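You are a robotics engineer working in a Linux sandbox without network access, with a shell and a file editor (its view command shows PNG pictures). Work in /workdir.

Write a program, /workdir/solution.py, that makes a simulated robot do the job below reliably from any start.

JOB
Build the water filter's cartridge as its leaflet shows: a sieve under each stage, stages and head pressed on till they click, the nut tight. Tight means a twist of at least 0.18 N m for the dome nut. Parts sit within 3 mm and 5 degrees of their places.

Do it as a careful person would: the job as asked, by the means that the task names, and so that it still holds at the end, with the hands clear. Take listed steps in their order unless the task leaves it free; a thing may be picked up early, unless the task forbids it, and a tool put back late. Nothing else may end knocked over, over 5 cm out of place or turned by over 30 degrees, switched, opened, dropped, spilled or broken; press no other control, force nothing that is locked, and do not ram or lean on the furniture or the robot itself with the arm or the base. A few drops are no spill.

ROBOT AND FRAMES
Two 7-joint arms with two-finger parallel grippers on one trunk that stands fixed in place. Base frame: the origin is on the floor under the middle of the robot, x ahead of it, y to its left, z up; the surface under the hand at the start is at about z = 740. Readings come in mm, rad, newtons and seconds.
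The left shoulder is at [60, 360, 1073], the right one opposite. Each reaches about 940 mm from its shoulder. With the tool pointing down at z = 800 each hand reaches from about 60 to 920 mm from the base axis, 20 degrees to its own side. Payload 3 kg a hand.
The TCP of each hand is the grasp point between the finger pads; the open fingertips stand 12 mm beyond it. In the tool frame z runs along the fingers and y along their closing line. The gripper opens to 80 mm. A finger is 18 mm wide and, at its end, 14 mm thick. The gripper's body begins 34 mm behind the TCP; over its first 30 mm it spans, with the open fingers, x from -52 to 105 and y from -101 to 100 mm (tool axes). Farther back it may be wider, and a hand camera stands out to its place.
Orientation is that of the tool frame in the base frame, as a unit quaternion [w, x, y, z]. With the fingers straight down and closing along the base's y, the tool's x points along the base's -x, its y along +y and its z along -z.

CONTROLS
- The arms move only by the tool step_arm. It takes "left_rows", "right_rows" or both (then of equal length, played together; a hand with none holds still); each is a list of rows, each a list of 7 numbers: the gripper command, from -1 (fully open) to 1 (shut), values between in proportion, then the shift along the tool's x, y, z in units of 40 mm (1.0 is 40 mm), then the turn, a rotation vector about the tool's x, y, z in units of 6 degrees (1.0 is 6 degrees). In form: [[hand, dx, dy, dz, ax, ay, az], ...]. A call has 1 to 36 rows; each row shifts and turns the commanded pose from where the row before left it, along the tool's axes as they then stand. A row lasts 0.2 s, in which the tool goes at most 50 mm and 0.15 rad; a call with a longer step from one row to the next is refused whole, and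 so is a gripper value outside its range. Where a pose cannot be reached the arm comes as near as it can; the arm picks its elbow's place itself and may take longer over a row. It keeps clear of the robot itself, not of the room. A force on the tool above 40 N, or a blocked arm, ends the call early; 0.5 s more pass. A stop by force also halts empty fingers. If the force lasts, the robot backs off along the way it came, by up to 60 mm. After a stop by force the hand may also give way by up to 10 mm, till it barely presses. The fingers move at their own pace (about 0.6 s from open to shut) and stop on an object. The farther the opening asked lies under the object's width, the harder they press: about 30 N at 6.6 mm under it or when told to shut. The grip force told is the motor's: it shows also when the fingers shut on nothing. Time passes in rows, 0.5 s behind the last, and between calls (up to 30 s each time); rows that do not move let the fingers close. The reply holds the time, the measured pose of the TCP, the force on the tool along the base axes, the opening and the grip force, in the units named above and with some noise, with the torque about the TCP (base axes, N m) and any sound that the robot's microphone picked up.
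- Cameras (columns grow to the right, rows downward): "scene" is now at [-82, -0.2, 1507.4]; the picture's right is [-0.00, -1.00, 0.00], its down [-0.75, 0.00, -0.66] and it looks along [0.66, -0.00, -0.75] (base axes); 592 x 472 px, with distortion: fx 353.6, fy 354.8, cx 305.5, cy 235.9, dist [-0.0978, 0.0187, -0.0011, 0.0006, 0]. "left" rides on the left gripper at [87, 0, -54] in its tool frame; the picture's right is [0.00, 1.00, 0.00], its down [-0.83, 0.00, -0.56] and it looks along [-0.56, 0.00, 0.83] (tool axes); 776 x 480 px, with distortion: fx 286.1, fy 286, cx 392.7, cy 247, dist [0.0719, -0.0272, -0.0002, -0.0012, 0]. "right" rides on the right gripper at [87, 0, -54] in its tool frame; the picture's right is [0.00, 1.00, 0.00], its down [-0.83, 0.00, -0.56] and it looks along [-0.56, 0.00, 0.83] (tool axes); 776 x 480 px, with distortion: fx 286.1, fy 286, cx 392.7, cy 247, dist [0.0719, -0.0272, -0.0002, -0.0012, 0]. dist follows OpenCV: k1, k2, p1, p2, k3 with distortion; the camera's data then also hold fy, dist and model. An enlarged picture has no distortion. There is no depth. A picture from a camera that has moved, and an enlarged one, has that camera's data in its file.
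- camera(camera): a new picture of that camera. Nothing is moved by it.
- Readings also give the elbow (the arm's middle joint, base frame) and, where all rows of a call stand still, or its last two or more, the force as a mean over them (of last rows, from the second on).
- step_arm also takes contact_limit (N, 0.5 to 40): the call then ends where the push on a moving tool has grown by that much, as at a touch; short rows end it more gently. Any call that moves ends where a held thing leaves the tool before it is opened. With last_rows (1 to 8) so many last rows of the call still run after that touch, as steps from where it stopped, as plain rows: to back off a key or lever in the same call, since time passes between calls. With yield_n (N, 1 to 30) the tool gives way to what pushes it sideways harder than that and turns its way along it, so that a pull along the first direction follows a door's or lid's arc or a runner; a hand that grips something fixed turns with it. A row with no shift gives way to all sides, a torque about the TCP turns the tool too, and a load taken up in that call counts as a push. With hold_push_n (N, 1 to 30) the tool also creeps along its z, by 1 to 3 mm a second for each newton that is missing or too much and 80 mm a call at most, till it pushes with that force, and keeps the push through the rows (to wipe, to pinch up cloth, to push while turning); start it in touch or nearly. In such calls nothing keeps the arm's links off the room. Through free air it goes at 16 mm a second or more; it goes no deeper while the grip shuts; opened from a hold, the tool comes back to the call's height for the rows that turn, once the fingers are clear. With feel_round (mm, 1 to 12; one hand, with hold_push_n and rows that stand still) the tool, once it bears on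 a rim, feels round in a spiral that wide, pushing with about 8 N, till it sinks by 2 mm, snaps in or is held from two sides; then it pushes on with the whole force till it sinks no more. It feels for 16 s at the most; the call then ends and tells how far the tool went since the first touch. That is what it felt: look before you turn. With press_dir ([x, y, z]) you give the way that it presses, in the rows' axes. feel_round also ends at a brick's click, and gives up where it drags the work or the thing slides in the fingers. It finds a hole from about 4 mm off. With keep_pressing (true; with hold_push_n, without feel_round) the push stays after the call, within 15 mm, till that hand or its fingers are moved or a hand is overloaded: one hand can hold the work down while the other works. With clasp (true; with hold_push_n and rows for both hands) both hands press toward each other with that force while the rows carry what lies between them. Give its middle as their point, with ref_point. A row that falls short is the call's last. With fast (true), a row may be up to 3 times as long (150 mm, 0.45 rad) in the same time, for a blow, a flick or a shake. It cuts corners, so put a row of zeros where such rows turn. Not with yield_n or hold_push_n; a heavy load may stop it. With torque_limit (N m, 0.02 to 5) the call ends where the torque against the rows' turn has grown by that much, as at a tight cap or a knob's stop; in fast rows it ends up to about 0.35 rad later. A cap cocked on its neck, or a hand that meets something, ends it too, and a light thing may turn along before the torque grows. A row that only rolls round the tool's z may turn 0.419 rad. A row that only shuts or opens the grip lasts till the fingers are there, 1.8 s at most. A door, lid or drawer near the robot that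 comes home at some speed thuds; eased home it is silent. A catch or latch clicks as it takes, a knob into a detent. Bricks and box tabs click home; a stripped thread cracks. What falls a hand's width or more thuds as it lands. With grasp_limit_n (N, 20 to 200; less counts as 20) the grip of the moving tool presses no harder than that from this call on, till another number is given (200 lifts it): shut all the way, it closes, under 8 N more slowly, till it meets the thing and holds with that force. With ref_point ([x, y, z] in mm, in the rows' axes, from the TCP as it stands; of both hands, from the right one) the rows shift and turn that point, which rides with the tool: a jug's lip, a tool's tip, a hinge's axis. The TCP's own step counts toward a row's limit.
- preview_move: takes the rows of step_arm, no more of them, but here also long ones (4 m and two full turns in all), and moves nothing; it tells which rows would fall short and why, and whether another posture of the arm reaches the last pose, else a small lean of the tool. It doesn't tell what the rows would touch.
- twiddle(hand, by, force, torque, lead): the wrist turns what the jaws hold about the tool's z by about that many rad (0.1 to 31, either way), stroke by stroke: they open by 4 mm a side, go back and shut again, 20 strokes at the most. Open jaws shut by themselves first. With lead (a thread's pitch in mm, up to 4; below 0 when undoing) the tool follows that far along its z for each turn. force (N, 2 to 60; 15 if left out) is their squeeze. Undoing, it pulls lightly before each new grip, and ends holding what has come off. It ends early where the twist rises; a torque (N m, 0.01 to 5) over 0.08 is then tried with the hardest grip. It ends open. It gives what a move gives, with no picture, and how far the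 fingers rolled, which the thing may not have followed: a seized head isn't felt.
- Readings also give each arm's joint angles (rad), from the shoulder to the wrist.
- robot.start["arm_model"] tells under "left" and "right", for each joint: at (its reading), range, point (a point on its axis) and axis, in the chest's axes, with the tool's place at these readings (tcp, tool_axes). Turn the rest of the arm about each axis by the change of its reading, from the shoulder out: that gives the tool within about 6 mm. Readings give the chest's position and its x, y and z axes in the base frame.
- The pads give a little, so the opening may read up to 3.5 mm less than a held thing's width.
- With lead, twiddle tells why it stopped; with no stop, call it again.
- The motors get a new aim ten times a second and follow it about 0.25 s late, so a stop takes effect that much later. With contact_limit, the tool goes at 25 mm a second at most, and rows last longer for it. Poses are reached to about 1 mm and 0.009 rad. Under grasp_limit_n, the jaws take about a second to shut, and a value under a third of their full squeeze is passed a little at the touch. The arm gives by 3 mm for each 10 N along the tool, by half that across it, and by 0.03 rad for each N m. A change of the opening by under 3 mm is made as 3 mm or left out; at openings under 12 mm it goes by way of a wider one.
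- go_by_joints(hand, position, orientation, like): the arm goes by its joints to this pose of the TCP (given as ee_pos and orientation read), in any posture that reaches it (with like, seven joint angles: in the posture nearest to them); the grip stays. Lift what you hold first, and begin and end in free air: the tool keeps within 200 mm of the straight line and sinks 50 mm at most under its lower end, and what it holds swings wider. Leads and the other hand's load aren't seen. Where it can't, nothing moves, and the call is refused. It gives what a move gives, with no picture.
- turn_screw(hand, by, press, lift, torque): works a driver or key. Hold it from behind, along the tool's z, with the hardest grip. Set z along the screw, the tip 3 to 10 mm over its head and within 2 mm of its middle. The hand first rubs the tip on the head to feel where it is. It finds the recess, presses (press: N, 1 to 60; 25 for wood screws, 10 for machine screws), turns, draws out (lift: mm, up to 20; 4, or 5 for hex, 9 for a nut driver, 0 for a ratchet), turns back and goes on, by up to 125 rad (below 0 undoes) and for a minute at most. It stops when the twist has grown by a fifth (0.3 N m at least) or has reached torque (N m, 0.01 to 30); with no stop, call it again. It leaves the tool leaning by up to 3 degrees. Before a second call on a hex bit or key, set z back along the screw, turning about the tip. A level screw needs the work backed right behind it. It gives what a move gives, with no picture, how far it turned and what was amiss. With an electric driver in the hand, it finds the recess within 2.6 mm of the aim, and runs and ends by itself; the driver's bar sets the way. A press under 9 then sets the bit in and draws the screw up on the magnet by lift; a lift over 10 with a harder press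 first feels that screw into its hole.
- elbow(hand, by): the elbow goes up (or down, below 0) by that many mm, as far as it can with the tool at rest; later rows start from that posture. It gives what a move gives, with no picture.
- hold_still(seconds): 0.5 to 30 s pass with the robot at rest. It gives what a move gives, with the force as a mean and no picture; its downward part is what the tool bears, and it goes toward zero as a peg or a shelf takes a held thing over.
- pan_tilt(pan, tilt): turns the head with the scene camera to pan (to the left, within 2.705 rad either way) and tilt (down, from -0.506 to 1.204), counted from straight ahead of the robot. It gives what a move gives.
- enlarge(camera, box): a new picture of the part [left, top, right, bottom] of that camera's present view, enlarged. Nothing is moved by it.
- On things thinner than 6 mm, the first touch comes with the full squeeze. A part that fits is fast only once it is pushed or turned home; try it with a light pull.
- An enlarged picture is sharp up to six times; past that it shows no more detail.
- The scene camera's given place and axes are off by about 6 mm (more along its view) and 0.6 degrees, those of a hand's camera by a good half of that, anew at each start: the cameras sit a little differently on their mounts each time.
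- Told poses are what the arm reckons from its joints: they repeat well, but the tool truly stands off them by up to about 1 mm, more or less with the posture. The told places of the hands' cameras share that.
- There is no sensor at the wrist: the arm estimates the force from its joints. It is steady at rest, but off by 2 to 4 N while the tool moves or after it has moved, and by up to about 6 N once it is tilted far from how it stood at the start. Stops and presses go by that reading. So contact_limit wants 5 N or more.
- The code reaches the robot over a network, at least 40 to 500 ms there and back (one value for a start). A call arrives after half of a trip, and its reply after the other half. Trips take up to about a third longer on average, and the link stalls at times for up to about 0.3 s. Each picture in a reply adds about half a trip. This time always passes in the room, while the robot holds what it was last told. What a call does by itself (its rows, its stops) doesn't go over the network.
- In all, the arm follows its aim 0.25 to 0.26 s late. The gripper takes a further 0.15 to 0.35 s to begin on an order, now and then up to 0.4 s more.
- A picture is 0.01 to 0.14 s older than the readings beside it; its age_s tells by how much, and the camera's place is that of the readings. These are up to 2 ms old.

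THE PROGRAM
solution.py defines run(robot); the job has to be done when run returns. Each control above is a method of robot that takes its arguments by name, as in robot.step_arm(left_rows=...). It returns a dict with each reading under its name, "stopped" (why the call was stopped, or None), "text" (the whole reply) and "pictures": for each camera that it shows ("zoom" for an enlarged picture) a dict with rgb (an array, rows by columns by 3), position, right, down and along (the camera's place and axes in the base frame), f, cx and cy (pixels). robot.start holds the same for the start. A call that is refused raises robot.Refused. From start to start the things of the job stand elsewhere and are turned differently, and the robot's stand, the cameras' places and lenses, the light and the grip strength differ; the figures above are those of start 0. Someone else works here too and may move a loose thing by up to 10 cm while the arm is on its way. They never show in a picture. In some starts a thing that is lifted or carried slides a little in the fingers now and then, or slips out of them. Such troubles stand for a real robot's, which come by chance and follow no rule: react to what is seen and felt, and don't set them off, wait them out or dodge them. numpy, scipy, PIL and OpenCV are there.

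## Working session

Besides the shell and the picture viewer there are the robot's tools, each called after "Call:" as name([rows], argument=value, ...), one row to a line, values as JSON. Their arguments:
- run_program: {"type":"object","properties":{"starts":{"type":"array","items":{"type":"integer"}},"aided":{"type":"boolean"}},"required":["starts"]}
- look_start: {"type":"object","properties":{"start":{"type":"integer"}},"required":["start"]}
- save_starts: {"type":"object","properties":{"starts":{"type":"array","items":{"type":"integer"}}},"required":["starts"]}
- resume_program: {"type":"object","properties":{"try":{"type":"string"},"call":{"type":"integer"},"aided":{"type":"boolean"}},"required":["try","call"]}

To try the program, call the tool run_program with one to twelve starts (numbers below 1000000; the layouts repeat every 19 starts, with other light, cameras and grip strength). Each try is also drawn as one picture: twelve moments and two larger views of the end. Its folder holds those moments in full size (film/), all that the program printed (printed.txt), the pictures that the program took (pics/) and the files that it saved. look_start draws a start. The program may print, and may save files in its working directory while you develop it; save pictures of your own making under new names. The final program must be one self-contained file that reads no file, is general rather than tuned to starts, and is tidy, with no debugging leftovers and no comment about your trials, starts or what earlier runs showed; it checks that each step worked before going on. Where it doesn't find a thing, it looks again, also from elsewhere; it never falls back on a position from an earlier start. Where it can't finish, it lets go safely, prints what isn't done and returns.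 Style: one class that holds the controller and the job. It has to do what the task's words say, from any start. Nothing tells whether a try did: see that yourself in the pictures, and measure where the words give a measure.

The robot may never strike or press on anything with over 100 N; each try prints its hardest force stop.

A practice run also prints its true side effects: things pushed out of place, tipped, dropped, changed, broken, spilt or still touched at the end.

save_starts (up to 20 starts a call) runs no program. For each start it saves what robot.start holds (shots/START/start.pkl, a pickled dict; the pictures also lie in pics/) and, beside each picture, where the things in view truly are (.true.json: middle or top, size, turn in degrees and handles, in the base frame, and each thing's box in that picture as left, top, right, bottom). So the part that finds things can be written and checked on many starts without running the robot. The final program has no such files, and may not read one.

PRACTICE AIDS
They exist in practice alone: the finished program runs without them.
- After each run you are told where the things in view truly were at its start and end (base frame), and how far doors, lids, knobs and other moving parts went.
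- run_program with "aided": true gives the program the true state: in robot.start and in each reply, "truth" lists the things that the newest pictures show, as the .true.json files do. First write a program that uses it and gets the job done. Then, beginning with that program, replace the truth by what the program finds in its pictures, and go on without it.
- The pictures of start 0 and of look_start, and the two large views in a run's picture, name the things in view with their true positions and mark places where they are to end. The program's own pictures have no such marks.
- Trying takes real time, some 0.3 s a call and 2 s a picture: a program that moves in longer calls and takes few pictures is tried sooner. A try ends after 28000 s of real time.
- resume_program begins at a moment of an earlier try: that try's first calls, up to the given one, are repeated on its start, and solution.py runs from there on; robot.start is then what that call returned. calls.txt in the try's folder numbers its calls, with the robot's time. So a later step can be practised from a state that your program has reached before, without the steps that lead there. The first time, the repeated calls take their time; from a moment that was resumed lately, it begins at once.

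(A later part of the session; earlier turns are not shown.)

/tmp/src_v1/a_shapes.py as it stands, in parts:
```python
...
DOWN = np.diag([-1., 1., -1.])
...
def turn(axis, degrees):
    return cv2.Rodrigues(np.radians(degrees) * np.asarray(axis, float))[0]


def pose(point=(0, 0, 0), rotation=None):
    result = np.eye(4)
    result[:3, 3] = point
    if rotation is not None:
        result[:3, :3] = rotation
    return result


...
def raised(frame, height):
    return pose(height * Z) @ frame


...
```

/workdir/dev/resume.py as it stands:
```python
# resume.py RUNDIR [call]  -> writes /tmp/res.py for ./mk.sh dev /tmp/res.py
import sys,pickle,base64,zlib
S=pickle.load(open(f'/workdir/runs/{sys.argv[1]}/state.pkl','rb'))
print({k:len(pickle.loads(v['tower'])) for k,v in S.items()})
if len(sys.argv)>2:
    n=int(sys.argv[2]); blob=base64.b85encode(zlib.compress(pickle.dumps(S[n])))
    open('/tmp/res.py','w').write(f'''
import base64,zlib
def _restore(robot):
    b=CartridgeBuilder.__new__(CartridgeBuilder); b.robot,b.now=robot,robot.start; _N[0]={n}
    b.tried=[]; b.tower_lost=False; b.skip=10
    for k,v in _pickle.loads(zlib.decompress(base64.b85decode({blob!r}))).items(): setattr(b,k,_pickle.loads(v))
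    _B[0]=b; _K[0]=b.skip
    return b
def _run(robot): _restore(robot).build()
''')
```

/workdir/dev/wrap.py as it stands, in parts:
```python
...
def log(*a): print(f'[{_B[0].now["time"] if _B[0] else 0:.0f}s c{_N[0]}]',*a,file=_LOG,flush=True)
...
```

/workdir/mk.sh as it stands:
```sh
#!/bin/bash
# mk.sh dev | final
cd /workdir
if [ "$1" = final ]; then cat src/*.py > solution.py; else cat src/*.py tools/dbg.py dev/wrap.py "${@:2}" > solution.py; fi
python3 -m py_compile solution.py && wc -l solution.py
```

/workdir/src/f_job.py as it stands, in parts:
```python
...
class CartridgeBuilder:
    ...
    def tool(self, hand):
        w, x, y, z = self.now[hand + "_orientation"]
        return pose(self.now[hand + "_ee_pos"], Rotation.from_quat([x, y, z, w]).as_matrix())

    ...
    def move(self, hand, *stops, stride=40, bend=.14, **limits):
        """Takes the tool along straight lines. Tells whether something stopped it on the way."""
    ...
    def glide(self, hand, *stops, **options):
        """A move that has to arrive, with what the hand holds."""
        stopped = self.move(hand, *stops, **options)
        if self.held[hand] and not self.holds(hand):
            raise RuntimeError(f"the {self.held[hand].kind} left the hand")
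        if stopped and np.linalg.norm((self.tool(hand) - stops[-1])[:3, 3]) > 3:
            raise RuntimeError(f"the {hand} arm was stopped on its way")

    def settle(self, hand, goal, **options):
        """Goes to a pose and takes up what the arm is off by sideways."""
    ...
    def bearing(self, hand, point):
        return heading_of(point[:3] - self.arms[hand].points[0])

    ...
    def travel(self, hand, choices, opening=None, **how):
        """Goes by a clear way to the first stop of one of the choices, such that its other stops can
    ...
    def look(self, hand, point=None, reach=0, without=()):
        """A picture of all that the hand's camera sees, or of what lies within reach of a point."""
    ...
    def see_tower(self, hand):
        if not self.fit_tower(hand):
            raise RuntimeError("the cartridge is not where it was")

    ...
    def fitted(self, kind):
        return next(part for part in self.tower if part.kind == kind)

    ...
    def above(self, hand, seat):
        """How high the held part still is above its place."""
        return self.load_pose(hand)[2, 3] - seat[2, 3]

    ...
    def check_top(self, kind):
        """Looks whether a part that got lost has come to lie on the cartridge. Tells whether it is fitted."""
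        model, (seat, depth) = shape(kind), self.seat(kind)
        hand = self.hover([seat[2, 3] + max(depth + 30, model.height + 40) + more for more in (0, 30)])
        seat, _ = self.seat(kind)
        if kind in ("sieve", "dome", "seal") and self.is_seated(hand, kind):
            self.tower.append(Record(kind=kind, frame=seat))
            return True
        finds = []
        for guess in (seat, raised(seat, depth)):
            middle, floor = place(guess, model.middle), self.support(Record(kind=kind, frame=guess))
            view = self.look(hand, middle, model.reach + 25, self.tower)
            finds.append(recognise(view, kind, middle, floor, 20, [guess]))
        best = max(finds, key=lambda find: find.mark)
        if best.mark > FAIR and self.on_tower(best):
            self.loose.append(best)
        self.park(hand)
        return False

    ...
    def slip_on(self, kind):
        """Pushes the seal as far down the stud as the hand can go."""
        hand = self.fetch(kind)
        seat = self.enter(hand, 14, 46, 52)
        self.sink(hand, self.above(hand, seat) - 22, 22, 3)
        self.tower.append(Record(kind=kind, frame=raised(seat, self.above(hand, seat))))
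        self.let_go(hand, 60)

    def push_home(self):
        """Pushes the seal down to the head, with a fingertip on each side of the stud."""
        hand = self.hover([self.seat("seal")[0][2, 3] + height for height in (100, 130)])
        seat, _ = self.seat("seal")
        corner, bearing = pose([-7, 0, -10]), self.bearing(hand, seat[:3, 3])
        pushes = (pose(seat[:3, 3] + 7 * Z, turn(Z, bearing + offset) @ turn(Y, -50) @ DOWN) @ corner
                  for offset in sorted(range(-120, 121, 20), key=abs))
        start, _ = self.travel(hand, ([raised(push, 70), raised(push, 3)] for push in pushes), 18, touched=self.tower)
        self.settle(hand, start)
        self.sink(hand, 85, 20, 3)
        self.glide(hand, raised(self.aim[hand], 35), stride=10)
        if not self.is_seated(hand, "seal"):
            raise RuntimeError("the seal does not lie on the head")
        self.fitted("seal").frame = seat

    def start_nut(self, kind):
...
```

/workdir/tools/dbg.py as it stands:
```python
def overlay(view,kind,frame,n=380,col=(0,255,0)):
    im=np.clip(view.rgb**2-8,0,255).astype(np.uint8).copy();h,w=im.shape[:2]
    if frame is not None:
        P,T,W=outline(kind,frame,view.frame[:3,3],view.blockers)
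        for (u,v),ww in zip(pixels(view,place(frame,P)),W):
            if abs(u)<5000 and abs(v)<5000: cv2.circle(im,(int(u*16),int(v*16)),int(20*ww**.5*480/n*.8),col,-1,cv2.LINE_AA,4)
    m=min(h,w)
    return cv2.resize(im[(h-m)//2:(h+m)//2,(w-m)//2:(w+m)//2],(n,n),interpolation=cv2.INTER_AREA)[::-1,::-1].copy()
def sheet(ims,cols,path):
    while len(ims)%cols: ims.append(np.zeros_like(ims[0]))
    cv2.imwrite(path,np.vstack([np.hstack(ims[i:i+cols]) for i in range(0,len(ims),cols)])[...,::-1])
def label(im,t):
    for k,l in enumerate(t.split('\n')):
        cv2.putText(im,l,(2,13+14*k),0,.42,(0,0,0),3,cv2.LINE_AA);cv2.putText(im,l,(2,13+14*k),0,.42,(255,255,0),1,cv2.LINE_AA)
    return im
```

```bash
cd /workdir && cut -c1-170 runs/015_start20/log.txt | head -48; tail -1 runs/015_start20/log.txt; python3 - <<'EOF'
s=open('/workdir/src/f_job.py').read()
s=s.replace("Record(kind=kind, frame=raised(seat, self.above(hand, seat)))","Record(kind=kind, frame=seat)").replace('''        self.fitted("seal").frame = seat\n''','')
open('/workdir/src/f_job.py','w').write(s)
EOF
./mk.sh dev /tmp/res.py
```

```text
[525s c264]     step r 5  [ 662.   -84.4 1121. ] F [ 0.1 -0.1  0. ] Mz 0.08 0.16 w 33.3 0  
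[528s c265]     step r 11  [ 402.7 -451.3 1103.1] F [ 1.  -0.8  0.6] Mz 0.01 0.08 w 33.3 0  
[528s c265] slip_on seal
[528s c267] pick seal
[528s c267]  plan seal right spin 15 lean 0 slope 1 heading 15 tilt None spare 0 0.0s
[531s c268]     step r 9  [ 563.4 -212.6  827.3] F [-0.2 -1.2  1.6] Mz 0.04 0.2 w 61.4 0  
[531s c269]   seek#0 inspect seal mark 0.80 score 1765 at [ 566.3 -211.9  760.2] tilt 0.9 vs guess [0.4 0.5 0.9]
[534s c270]     step r 1  [ 565.  -212.9  801.8] F [ 0.1 -1.3  0.6] Mz 0.06 0.12 w 61.4 0  
[536s c271]     step r 7 {'contact_limit': 9} [ 565.4 -213.   766.7] F [0.5 0.9 2. ] Mz 0.07 0.14 w 61.4 0  
[538s c272]     step r 1  [ 565.2 -212.9  766.8] F [0.4 0.6 2.2] Mz 0.09 -0.06 w 33.7 32  
[539s c273]     step r 5  [ 564.9 -213.1  820.7] F [-0.2 -0.5 -0.4] Mz 0.07 0.16 w 33.7 32  
[543s c274]     step r 16  [ 660.5  -84.8 1080.9] F [-0.1 -1.2  0.6] Mz -0.02 0.11 w 33.7 32  
[543s c275]  tower#1 head [660.8 -84.2 946.6] 0.73
[543s c276]   conf#2 see_load seal mark 0.79 at [ 663.1  -83.3 1072.8] tilt 0.3 vs guess [ 1.1  0.9 -1. ] 0
[543s c276]  load [-2.6  0.3  7.7] axis [0.01, -0.001, -1.0]
[546s c277]     step r 3  [ 659.3  -85.7 1050.6] F [ 0.  -0.1  1.8] Mz -0.02 0.22 w 33.7 32  
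[547s c278]     step r 5 {'contact_limit': 7} [ 659.3  -85.3 1038.6] F [ 1.2 -0.1  2. ] Mz 0.01 0.17 w 33.7 32  
[548s c279]     step r 1  [ 658.2  -86.1 1038.5] F [1.7 0.4 1.7] Mz 0.05 0.15 w 33.7 33  
[549s c280]     step r 1  [ 658.4  -84.9 1038.5] F [ 1.4 -0.3  1.9] Mz 0.04 0.09 w 33.7 32  
[549s c281]     step r 1  [ 659.4  -86.3 1038.5] F [ 0.7 -0.1  1.6] Mz 0.05 -0.05 w 33.7 32  
[550s c282]     step r 1  [ 658.5  -85.3 1038.5] F [ 1.1 -0.8  1.4] Mz 0.05 -0.02 w 33.7 32  
[552s c283]     step r 7 {'contact_limit': 14} [ 658.4  -85.1 1030.2] F [ 1.9  0.  11. ] Mz 0.02 -0.09 w 37.6 32  
[555s c284]     step r 10 {'contact_limit': 22} [ 658.4  -85.2 1001.8] F [ 2.4  0.4 11.6] Mz 0.04 0.08 w 38.0 32  
[556s c285]     step r 1  [ 658.4  -85.2 1001.7] F [ 1.1 -0.3  2. ] Mz 0.02 0.16 w 60.1 0  
[556s c285] DONE slip_on seal
[558s c286]     step r 4  [ 659.5  -85.  1057.1] F [ 0.4 -0.6  0.6] Mz 0.08 0.19 w 60.1 0  
[561s c287]     step r 10  [ 403.6 -450.7 1102.7] F [-0.5  0.6  0.9] Mz 0.07 0.21 w 60.1 0  
[561s c287] push_home
[564s c288]     step r 11  [ 660.5  -85.4 1070.5] F [1.  0.7 0.4] Mz 0.06 0.13 w 60.1 0  
[564s c289]  tower#3 head [661.2 -84.3 947. ] 0.6
[564s c289] !! push_home there is no clear way for the right arm
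[569s c290]     step r 11  [ 402.9 -451.6 1103.1] F [0.  0.4 1. ] Mz 0.01 0.24 w 60.1 0  
[569s c290] push_home
[573s c291]     step r 11  [ 660.5  -85.2 1071. ] F [-0.5 -0.6  2.1] Mz 0.04 0.19 w 60.1 0  
[573s c292]  tower#4 head [661.2 -84.3 946.8] 0.6
[573s c292] !! push_home there is no clear way for the right arm
[578s c293]     step r 11  [ 403.5 -450.8 1102.5] F [-0.5 -0.7  1.7] Mz 0.09 0.22 w 60.1 0  
[578s c293] push_home
[582s c294]     step r 11  [ 661.8  -85.1 1071. ] F [ 0.5  0.4 -0.1] Mz 0.07 0.14 w 60.1 0  
[582s c295]  tower#5 head [661.1 -84.2 946.7] 0.6
[582s c295] !! push_home there is no clear way for the right arm
[586s c296]     step r 11  [ 403.6 -450.6 1103. ] F [-0.2 -2.5  1. ] Mz 0.01 0.16 w 60.1 0  
[586s c296] push_home
[590s c297]     step r 11  [ 661.2  -84.7 1069.5] F [-0.2 -0.5  2. ] Mz 0.02 0.29 w 60.1 0  
[590s c298]  tower#6 head [661.1 -84.4 946.7] 0.59
[590s c298] !! push_home there is no clear way for the right arm
[594s c299]     step r 11  [ 402.2 -452.3 1102.6] F [0.2 0.4 1.7] Mz 0.21 0.18 w 60.1 0  
[594s c299] push_home
[624s c311] real 190 cpu 16
1732 solution.py
```

Call:
resume_program(try="013_start20", call=263)

```text
start 20: the program ran to its end; ended at 805 s after 163 calls; force stops 0; side effects: none; picture: runs/016_start20/film.png
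truly, at the start (base frame, mm): sieve disc middle [669.0, 40.0, 758.0], turned -95.0 degrees; sieve disc middle [671.0, 125.0, 758.0], turned -95.0 degrees; sieve disc middle [549.0, 99.0, 758.0], turned -109.0 degrees; sieve disc middle [617.0, 197.0, 758.0], turned -169.0 degrees; rubber seal middle [567.0, -212.0, 762.0], turned -95.0 degrees; ceramic dome middle [743.0, -238.0, 774.0], turned 90.0 degrees; clay bead stage middle [668.0, -459.0, 763.0], turned -131.0 degrees; sand stage middle [785.0, -110.0, 775.0], turned -171.0 degrees; zeolite stage middle [766.0, -348.0, 775.0], turned -173.0 degrees; carbon stage middle [743.0, 196.0, 775.0], turned -59.0 degrees; cartridge head middle [652.0, -210.0, 793.0], turned -95.0 degrees; dome nut middle [747.0, -454.0, 750.0], turned 163.0 degrees; mineral stone cage middle [663.0, -85.0, 784.0], turned -95.0 degrees; filter cartridge leaflet middle [921.0, -333.0, 873.0], turned -94.0 degrees; filter parts board middle [663.0, -85.0, 750.0], turned -95.0 degrees
truly, at the end (base frame, mm): rubber seal middle [658.0, -82.0, 993.0], turned -45.0 degrees; ceramic dome middle [739.0, -236.0, 774.0], turned 89.0 degrees; clay bead stage middle [658.0, -82.0, 829.0], turned -91.0 degrees; sand stage middle [658.0, -82.0, 864.0], turned -175.0 degrees; zeolite stage middle [658.0, -82.0, 899.0], turned -148.0 degrees; carbon stage middle [658.0, -82.0, 934.0], turned -80.0 degrees; cartridge head middle [658.0, -82.0, 988.0], turned -113.0 degrees; dome nut middle [747.0, -454.0, 750.0], turned 163.0 degrees
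Setback: the fingers did not close on the seal.
Setback: the right arm was stopped on its way.
Setback: the right arm was stopped on its way.
Setback: the seal does not lie on the head.
Setback: the seal does not lie on the head.
Setback: the seal does not lie on the head.
Setback: the seal does not lie on the head.
Setback: the seal does not lie on the head.
Setback: the seal does not lie on the head.
Setback: the seal does not lie on the head.
Setback: the seal does not lie on the head.
Not done: pushing the seal home, fitting the dome, fitting the nut, tightening the nut
```

```bash
cd /workdir && cut -c1-190 runs/016_start20/log.txt | head -110; tail -1 runs/016_start20/log.txt
```

```text
[525s c264]     step r 5  [ 662.   -84.4 1121. ] F [ 0.1 -0.1  0. ] Mz 0.08 0.16 w 33.3 0  
[529s c265]     step r 11  [ 403.7 -451.  1103. ] F [ 0.3 -1.2  1.1] Mz 0.02 0.12 w 33.3 0  
[529s c265] slip_on seal
[529s c267] pick seal
[529s c267]  plan seal right spin 15 lean 0 slope 1 heading 15 tilt None spare 0 0.0s
[532s c268]     step r 9  [ 564.3 -212.6  826.8] F [-0.3 -0.9  1.9] Mz -0.02 0.15 w 61.4 0  
[532s c269]   seek#0 inspect seal mark 0.79 score 1755 at [ 566.4 -211.9  760.2] tilt 0.9 vs guess [0.5 0.5 0.9]
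[534s c270]     step r 1  [ 565.6 -212.   801.4] F [ 0.2 -1.3  1.3] Mz 0.0 0.28 w 61.4 0  
[536s c271]     step r 7 {'contact_limit': 9} [ 565.1 -212.3  766. ] F [0.9 0.  2.6] Mz 0.02 -0.05 w 61.4 0  
[538s c272]     step r 1  [ 565.5 -212.5  766. ] F [ 1.1 -0.2  2.5] Mz 0.02 -0.07 w 33.3 32  
[538s c272] !! pick the fingers did not close on the seal
[538s c273]     step r 1  [ 565.5 -212.4  766. ] F [ 1.  -0.3  2.4] Mz 0.04 -0.07 w 55.4 0  
[540s c274]     step r 5  [ 565.6 -212.5  826.4] F [1.7 0.  1.2] Mz 0.05 0.16 w 55.4 0  
[542s c275]     step r 9  [ 402.9 -450.9 1103. ] F [ 1.8 -0.4 -0.7] Mz 0.0 0.08 w 55.4 0  
[542s c275] slip_on seal
[542s c277] pick seal
[542s c277]  plan seal right spin 60 lean 0 slope 0 heading 60 tilt None spare 0 0.0s
[545s c278]     step r 9  [ 566. -212.  826.] F [ 0.6 -0.6  2.1] Mz 0.02 0.14 w 61.4 0  
[545s c279]   seek#1 inspect seal mark 0.80 score 1788 at [ 566.3 -212.5  760. ] tilt 0.8 vs guess [-0.4 -0.7  0.3]
[549s c280]     step r 1  [ 565.4 -213.1  801.7] F [ 1.5 -0.5  0.7] Mz 0.14 0.07 w 61.4 0  
[551s c281]     step r 7 {'contact_limit': 9} [ 564.9 -213.   766.9] F [ 0.  -0.5  2.8] Mz 0.12 0.15 w 61.4 0  
[553s c282]     step r 1  [ 565.3 -213.3  767.3] F [ 3.  -1.2  4.7] Mz 0.09 0.1 w 36.3 32  
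[554s c283]     step r 5  [ 564.4 -213.1  821. ] F [ 0.4 -0.1 -1. ] Mz 0.06 0.13 w 33.7 30  
[558s c284]     step r 16  [ 660.3  -83.7 1081.7] F [ 0.3 -0.7  1.5] Mz -0.02 0.25 w 33.7 30  
[558s c285]  tower#2 head [658.2 -84.2 946.8] 0.73
[558s c286]   conf#3 see_load seal mark 0.79 at [ 663.2  -82.3 1072.9] tilt 0.5 vs guess [ 1.7  0.8 -1. ] 1
[558s c286]  load [-2.9 -0.   8.2] axis [0.007, 0.004, -1.0]
[561s c287]     step r 3  [ 655.7  -85.2 1051.6] F [-0.1  0.3  1.8] Mz -0.01 0.18 w 33.7 30  
[562s c288]     step r 5 {'contact_limit': 7} [ 655.7  -85.  1040.1] F [ 0.5 -0.7  2.4] Mz -0.04 0.32 w 33.7 30  
[564s c289]     step r 8 {'contact_limit': 14} [ 656.   -85.1 1032.3] F [-0.2  0.3 12.8] Mz -0.04 0.22 w 38.0 32  
[566s c290]     step r 4  [ 656.   -85.6 1059.7] F [-0.2 -0.8  0.5] Mz 0.09 0.1 w 38.0 32  
[567s c291]     step r 1  [ 656.   -85.6 1081.8] F [ 1.2 -0.3  0.8] Mz 0.14 0.24 w 38.0 32  
[567s c292]  tower#4 head [658.3 -84.2 946.4] 0.74
[567s c293]   conf#5 see_load seal mark 0.69 at [ 650.7  -88.1 1080.2] tilt 5.8 vs guess [-7.7 -3.7  6.7] 5
[567s c293]  load [ 5.8 -0.   1.7] axis [-0.085, 0.0, -0.996]
[569s c294]     step r 3  [ 663.5  -82.  1045.6] F [ 0.  -0.7  2.5] Mz 0.06 0.3 w 38.0 32  
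[571s c295]     step r 5 {'contact_limit': 7} [ 663.8  -81.9 1038. ] F [-0.1 -1.1  2.6] Mz 0.04 0.15 w 38.0 32  stopped in row 5 (right hand): touch
[571s c295] !! slip_on the right arm was stopped on its way
[572s c296]     step r 3  [ 663.6  -81.8 1062.7] F [-1.  -1.   1.2] Mz 0.05 0.3 w 38.0 32  
[572s c296] set_down right
[576s c297]     step r 17  [ 568.  -252.9  808.9] F [ 1.7 -0.1  1.1] Mz 0.12 0.19 w 38.0 32  
[579s c298]     step r 9 {'contact_limit': 7} [ 567.8 -253.   769.5] F [ 0.5 -0.3  2.6] Mz 0.13 0.14 w 38.0 32  
[580s c299]     step r 1  [ 568.5 -255.7  769.9] F [ 1.  -4.2  2.2] Mz 0.11 0.26 w 49.2 0  
[582s c300]     step r 5  [ 593.5 -247.5  823.6] F [ 0.2  0.  -0.4] Mz 0.02 0.09 w 50.2 0  
[582s c301]   seek#6 inspect seal mark 0.81 score 1615 at [ 565.3 -253.   752.5] tilt 0.1 vs guess [  3.3   1.3 -18. ]
[582s c302]   seek#7 inspect seal mark 0.82 score 1895 at [ 565.3 -253.   752.4] tilt 0.2 vs guess [ 0.  0. -0.]
[589s c303]     step r 9  [ 403.7 -451.3 1103.2] F [ 0.  -0.7  0.8] Mz -0.03 0.15 w 50.2 0  
[589s c303] slip_on seal
[589s c305] pick seal
[589s c305]  plan seal right spin 330 lean 0 slope 0 heading -30 tilt None spare 0 0.0s
[592s c306]     step r 9  [ 563.6 -255.   825.8] F [ 0.7 -0.3  1.9] Mz 0.08 0.17 w 61.1 0  
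[592s c307]   seek#8 inspect seal mark 0.79 score 1775 at [ 565.1 -253.1  752.4] tilt 0.8 vs guess [-0.2 -0.2 -0. ]
[596s c308]     step r 1  [ 563.6 -254.4  801.5] F [0.5 0.2 2.4] Mz 0.06 0.12 w 61.1 0  
[598s c309]     step r 8 {'contact_limit': 9} [ 564.  -254.9  772.1] F [ 0.2 -0.6  1.1] Mz 0.1 0.24 w 61.1 0  stopped in row 8 (right hand): touch
[598s c309] !! pick the right arm was stopped on its way
[600s c310]     step r 5  [ 563.8 -254.6  832.5] F [ 0.  -0.5  0.3] Mz 0.07 -0.07 w 61.1 0  
[602s c311]     step r 9  [ 402.5 -450.9 1102.4] F [0.9 0.8 1.5] Mz 0.05 0.14 w 61.1 0  
[602s c311] slip_on seal
[602s c313] pick seal
[602s c313]  plan seal right spin 285 lean 0 slope 0 heading -75 tilt None spare 0 0.0s
[605s c314]     step r 10  [ 563.8 -253.5  826. ] F [-0.3 -0.5  1.9] Mz 0.04 0.14 w 61.1 0  
[605s c315]   seek#9 inspect seal mark 0.79 score 1769 at [ 565.5 -252.8  752.4] tilt 0.8 vs guess [0.2 0.4 0.4]
[608s c316]     step r 1  [ 564.1 -254.1  801.9] F [ 0.1 -0.9  2.3] Mz 0.06 0.2 w 61.1 0  
[610s c317]     step r 8 {'contact_limit': 9} [ 563.9 -253.8  766.1] F [ 0.4 -1.2  2. ] Mz 0.1 0.12 w 61.1 0  
[612s c318]     step r 1  [ 563.9 -253.8  766. ] F [ 0.3 -1.4  2.1] Mz 0.12 0.12 w 33.7 32  
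[613s c319]     step r 5  [ 564.2 -254.1  821.6] F [ 1.  -0.2 -1. ] Mz 0.11 -0.01 w 33.3 32  
[618s c320]     step r 23  [ 660.2  -85.  1087.1] F [ 0.6 -0.7  0.4] Mz 0.03 0.13 w 33.3 33  
[618s c321]  tower#10 head [658.1 -82.  946.5] 0.72
[618s c322]   conf#11 see_load seal mark 0.79 at [ 660.4  -85.2 1072.7] tilt 0.8 vs guess [ 0.5  0.1 -0.4] 0
[618s c322]  load [-0.1 -0.1 14.4] axis [-0.004, -0.009, -1.0]
[621s c323]     step r 3  [ 658.   -81.1 1057.1] F [-0.5 -0.3  2.9] Mz 0.07 0.2 w 33.3 32  
[622s c324]     step r 4 {'contact_limit': 7} [ 658.2  -81.7 1044.9] F [ 0.6 -0.3  2.5] Mz 0.04 0.32 w 33.3 32  
[624s c325]     step r 7 {'contact_limit': 14} [ 659.   -81.2 1037.8] F [ 1.3 -1.2 11.8] Mz 0.04 0.19 w 37.3 32  
[627s c326]     step r 10 {'contact_limit': 22} [ 658.3  -81.9 1008.1] F [ 1.8  0.3 11.9] Mz 0.04 0.15 w 38.0 32  
[628s c327]     step r 1  [ 658.3  -82.  1007.7] F [1.6 0.1 1.9] Mz 0.09 0.11 w 59.7 0  
[628s c327] DONE slip_on seal
[630s c328]     step r 4  [ 658.2  -82.1 1061.7] F [0.3 0.6 0.5] Mz 0.05 0.02 w 59.7 0  
[633s c329]     step r 11  [ 403.1 -451.1 1102. ] F [0.9 0.4 1.4] Mz -0.01 0.21 w 59.7 0  
[633s c329] push_home
[636s c330]     step r 11  [ 658.6  -82.9 1070.6] F [ 1.3 -0.4 -0.6] Mz 0.07 0.28 w 59.7 0  
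[636s c331]  tower#12 head [658.2 -82.2 946.8] 0.61
[641s c332]     step r 7  [ 655.9  -82.3 1058.2] F [-2.1 -1.1  1. ] Mz 0.05 0.25 w 18.5 0  
[641s c333]     step r 1  [ 655.9  -82.4 1058.2] F [-2. -1.  1.] Mz 0.04 0.25 w 18.5 0  
[642s c334]     step r 1  [ 655.7  -83.6 1058.2] F [-2.  -0.2  0.7] Mz 0.04 0.19 w 18.5 0  
[647s c335]     step r 29 {'contact_limit': 20} [ 657.2  -82.9 1009.7] F [-0.6  0.5  4.3] Mz 0.1 0.36 w 18.5 0  stopped in row 23 (right hand): touch
[648s c336]     step r 4  [ 656.3  -83.6 1043.8] F [-1.6  0.   0.2] Mz 0.08 0.24 w 18.5 0  
[648s c337]   conf#13 is_seated seal mark 0.08 at [655.5 -84.3 971.9] tilt 6.6 vs guess [-2.6 -2.1  0.1] 7
[648s c337] !! push_home the seal does not lie on the head
[650s c338]     step r 4  [ 656.9  -83.6 1103.2] F [-0.8 -0.1  0.5] Mz 0.17 0.27 w 18.5 0  
[654s c339]     step r 10  [ 404.7 -451.1 1103.5] F [-0.3  1.1  1.2] Mz 0.05 -0.1 w 18.5 0  
[655s c340]     go_by_joints None
[655s c340] push_home
[658s c341]     step r 10  [ 659.3  -83.4 1069.5] F [ 1.5 -1.   0.4] Mz 0.0 0.07 w 60.1 0  
[658s c342]  tower#14 head [658.3 -82.1 946.7] 0.62
[661s c343]     step r 7  [ 656.6  -85.1 1059.7] F [-0.6 -1.9  1.7] Mz 0.03 0.49 w 17.8 0  
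[662s c344]     step r 1  [ 656.8  -85.2 1059.7] F [-0.9 -2.1  1.9] Mz 0.04 0.55 w 17.8 0  
[663s c345]     step r 1  [ 655.4  -83.4 1059.6] F [-0.6 -1.9  1.8] Mz 0.04 0.58 w 17.8 0  
[668s c346]     step r 29 {'contact_limit': 20} [ 656.7  -82.4 1009.5] F [-0.8  0.3  3.6] Mz 0.05 0.38 w 17.8 0  stopped in row 23 (right hand): touch
[669s c347]     step r 4  [ 656.2  -83.6 1043. ] F [-1.8  0.3 -0.1] Mz 0.06 0.35 w 17.8 0  
[669s c348]   conf#15 is_seated seal mark 0.09 at [653.1 -84.8 972.9] tilt 7.5 vs guess [-5.3 -2.7  1.2] 7
[669s c348] !! push_home the seal does not lie on the head
[671s c349]     step r 5  [ 656.2  -83.7 1103.6] F [-0.9 -0.6 -0.4] Mz 0.02 0.24 w 17.8 0  
[674s c350]     step r 10  [ 399.7 -449.1 1100.7] F [1.2 1.  1. ] Mz 0.16 0.14 w 17.8 0  
[674s c350] push_home
[676s c351]     step r 11  [ 660.2  -83.1 1070.1] F [-1.1 -1.5  0.3] Mz 0.06 0.1 w 59.7 0  
[676s c352]  tower#16 head [658.1 -81.6 946.6] 0.61
[680s c353]     step r 7  [ 656.9  -84.  1059.5] F [-0.9 -0.1  0. ] Mz 0.01 0.46 w 18.5 0  
[681s c354]     step r 1  [ 657.   -83.9 1059.5] F [-0.8 -0.3  0. ] Mz 0.01 0.47 w 18.5 0  
[682s c355]     step r 1  [ 655.7  -82.6 1059.6] F [ 0.1 -0.4  0.4] Mz 0.0 0.45 w 18.5 0  
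[682s c356]     step r 1  [ 655.7  -83.2 1059.3] F [ 0.1 -0.3  0.3] Mz -0.02 0.41 w 18.5 0  
[805s c426] real 426 cpu 34
```

View /workdir/runs/016_start20/sheet0.jpg

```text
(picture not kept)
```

```bash
cd /workdir && python3 dev/resume.py 016_start20 328 && cat > /tmp/seal.py <<'EOF'
def _run(robot):
    b=_restore(robot); h='right'
    b.glide(h,raised(b.aim[h],60))
    b.see_tower(h)
    seat,_=b.seat('seal'); bearing=b.bearing(h,seat[:3,3]); top=seat[2,3]+24
    for lean,e in ((-50,0),(-50,-2.5),(-50,2.5),(-84,0),(-50,0)):
        push=pose(seat[:3,3]*(1,1,0)+top*Z+e*turn(Z,bearing)@X,turn(Z,bearing)@turn(Y,lean)@DOWN)@pose([-9,0,-11.5 if lean>-70 else -2])
        if (lean,e)==(-50,0) and top>seat[2,3]+23: b.travel(h,[[raised(push,50)]],18,touched=b.tower)
        b.glide(h,raised(push,4),stride=10); b.settle(h,raised(push,3)); z0=b.tool(h)[2,3]
        log('PUSH',lean,e)
        for i in range(9):
            b.move(h,raised(b.aim[h],-2.5),stride=2.6)
            log('      off',(b.tool(h)-push)[:3,3])
            if b.now[h+'_ft_force'][2]>30 or b.tool(h)[2,3]<push[2,3]-3: break
        top+=b.tool(h)[2,3]-push[2,3]
        b.glide(h,raised(b.tool(h),5)); v=b.look(h,seat[:3,3]+15*Z,35); _IMS.append(overlay(v,'seal',pose(seat[:3,3]*(1,1,0)+(top-5)*Z),240))
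EOF
./mk.sh dev /tmp/res.py /tmp/seal.py
```

```text
{327: 11, 423: 11, 426: 11}
1750 solution.pyTraceback (most recent call last):
  File "/workdir/dev/resume.py", line 6, in <module>
    n=int(sys.argv[2]); blob=base64.b85encode(zlib.compress(pickle.dumps(S[n])))
                                                                         ~^^^
KeyError: 328
```

Call:
resume_program(try="016_start20", call=64)

```text
start 20: the program ran to its end; ended at 166 s after 0 calls; force stops 0; side effects: fc sieve1 is still touched; picture: runs/017_start20/film.png
truly, at the start (base frame, mm): sieve disc middle [669.0, 40.0, 758.0], turned -95.0 degrees; sieve disc middle [671.0, 125.0, 758.0], turned -95.0 degrees; sieve disc middle [549.0, 99.0, 758.0], turned -109.0 degrees; sieve disc middle [617.0, 197.0, 758.0], turned -169.0 degrees; rubber seal middle [567.0, -212.0, 762.0], turned -95.0 degrees; ceramic dome middle [743.0, -238.0, 774.0], turned 90.0 degrees; clay bead stage middle [668.0, -459.0, 763.0], turned -131.0 degrees; sand stage middle [785.0, -110.0, 775.0], turned -171.0 degrees; zeolite stage middle [766.0, -348.0, 775.0], turned -173.0 degrees; carbon stage middle [743.0, 196.0, 775.0], turned -59.0 degrees; cartridge head middle [652.0, -210.0, 793.0], turned -95.0 degrees; dome nut middle [747.0, -454.0, 750.0], turned 163.0 degrees; mineral stone cage middle [663.0, -85.0, 784.0], turned -95.0 degrees; filter cartridge leaflet middle [921.0, -333.0, 873.0], turned -94.0 degrees; filter parts board middle [663.0, -85.0, 750.0], turned -95.0 degrees
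truly, at the end (base frame, mm): sieve disc middle [614.0, 71.0, 758.0], turned -95.0 degrees; sieve disc middle [665.0, -81.0, 833.0], turned -131.0 degrees; sieve disc middle [549.0, 99.0, 758.0], turned -109.0 degrees; sieve disc middle [617.0, 197.0, 758.0], turned -169.0 degrees; rubber seal middle [567.0, -212.0, 762.0], turned -95.0 degrees; ceramic dome middle [743.0, -238.0, 774.0], turned 90.0 degrees; clay bead stage middle [668.0, -459.0, 763.0], turned -131.0 degrees; sand stage middle [785.0, -110.0, 775.0], turned -171.0 degrees; zeolite stage middle [766.0, -348.0, 775.0], turned -173.0 degrees; carbon stage middle [743.0, 196.0, 775.0], turned -59.0 degrees; cartridge head middle [652.0, -210.0, 793.0], turned -95.0 degrees; dome nut middle [747.0, -454.0, 750.0], turned 163.0 degrees; mineral stone cage middle [663.0, -85.0, 784.0], turned -95.0 degrees; filter parts board middle [663.0, -85.0, 750.0], turned -95.0 degrees; syrup stand leaflet middle [955.0, 115.0, 873.0], turned -95.0 degrees; filter cartridge leaflet middle [921.0, -333.0, 873.0], turned -94.0 degrees
Traceback (most recent call last):
  File "solution.py", line 1719, in run
    try: _run(robot)
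         ~~~~^^^^^^^
  File "solution.py", line 1736, in _run
    plan=b.plan(part,[h]); b.travel(h,[[backed(plan.tool,60),plan.tool]],62,touched=[part]); b.inspect(h,part)
  File "solution.py", line 1689, in g
    try: r=f(self,*a,**k)
           ~^^^^^^^^^^^^^
TypeError: CartridgeBuilder.plan() takes 2 positional arguments but 3 were given
```

```bash
cd /workdir && ls && cat mk.sh && wc -l src/*.py
```

```text
__pycache__
dev
mk.sh
pics
runs
shots
solution.py
src
start0
tools
view
#!/bin/bash
# mk.sh dev | final
cd /workdir
if [ "$1" = final ]; then cat src/*.py > solution.py; else cat src/*.py tools/dbg.py dev/wrap.py "${@:2}" > solution.py; fi
python3 -m py_compile solution.py && wc -l solution.py
  262 src/a_shapes.py
  129 src/b_fit.py
  252 src/c_find.py
   80 src/d_arm.py
   69 src/e_grips.py
  845 src/f_job.py
 1637 total
```

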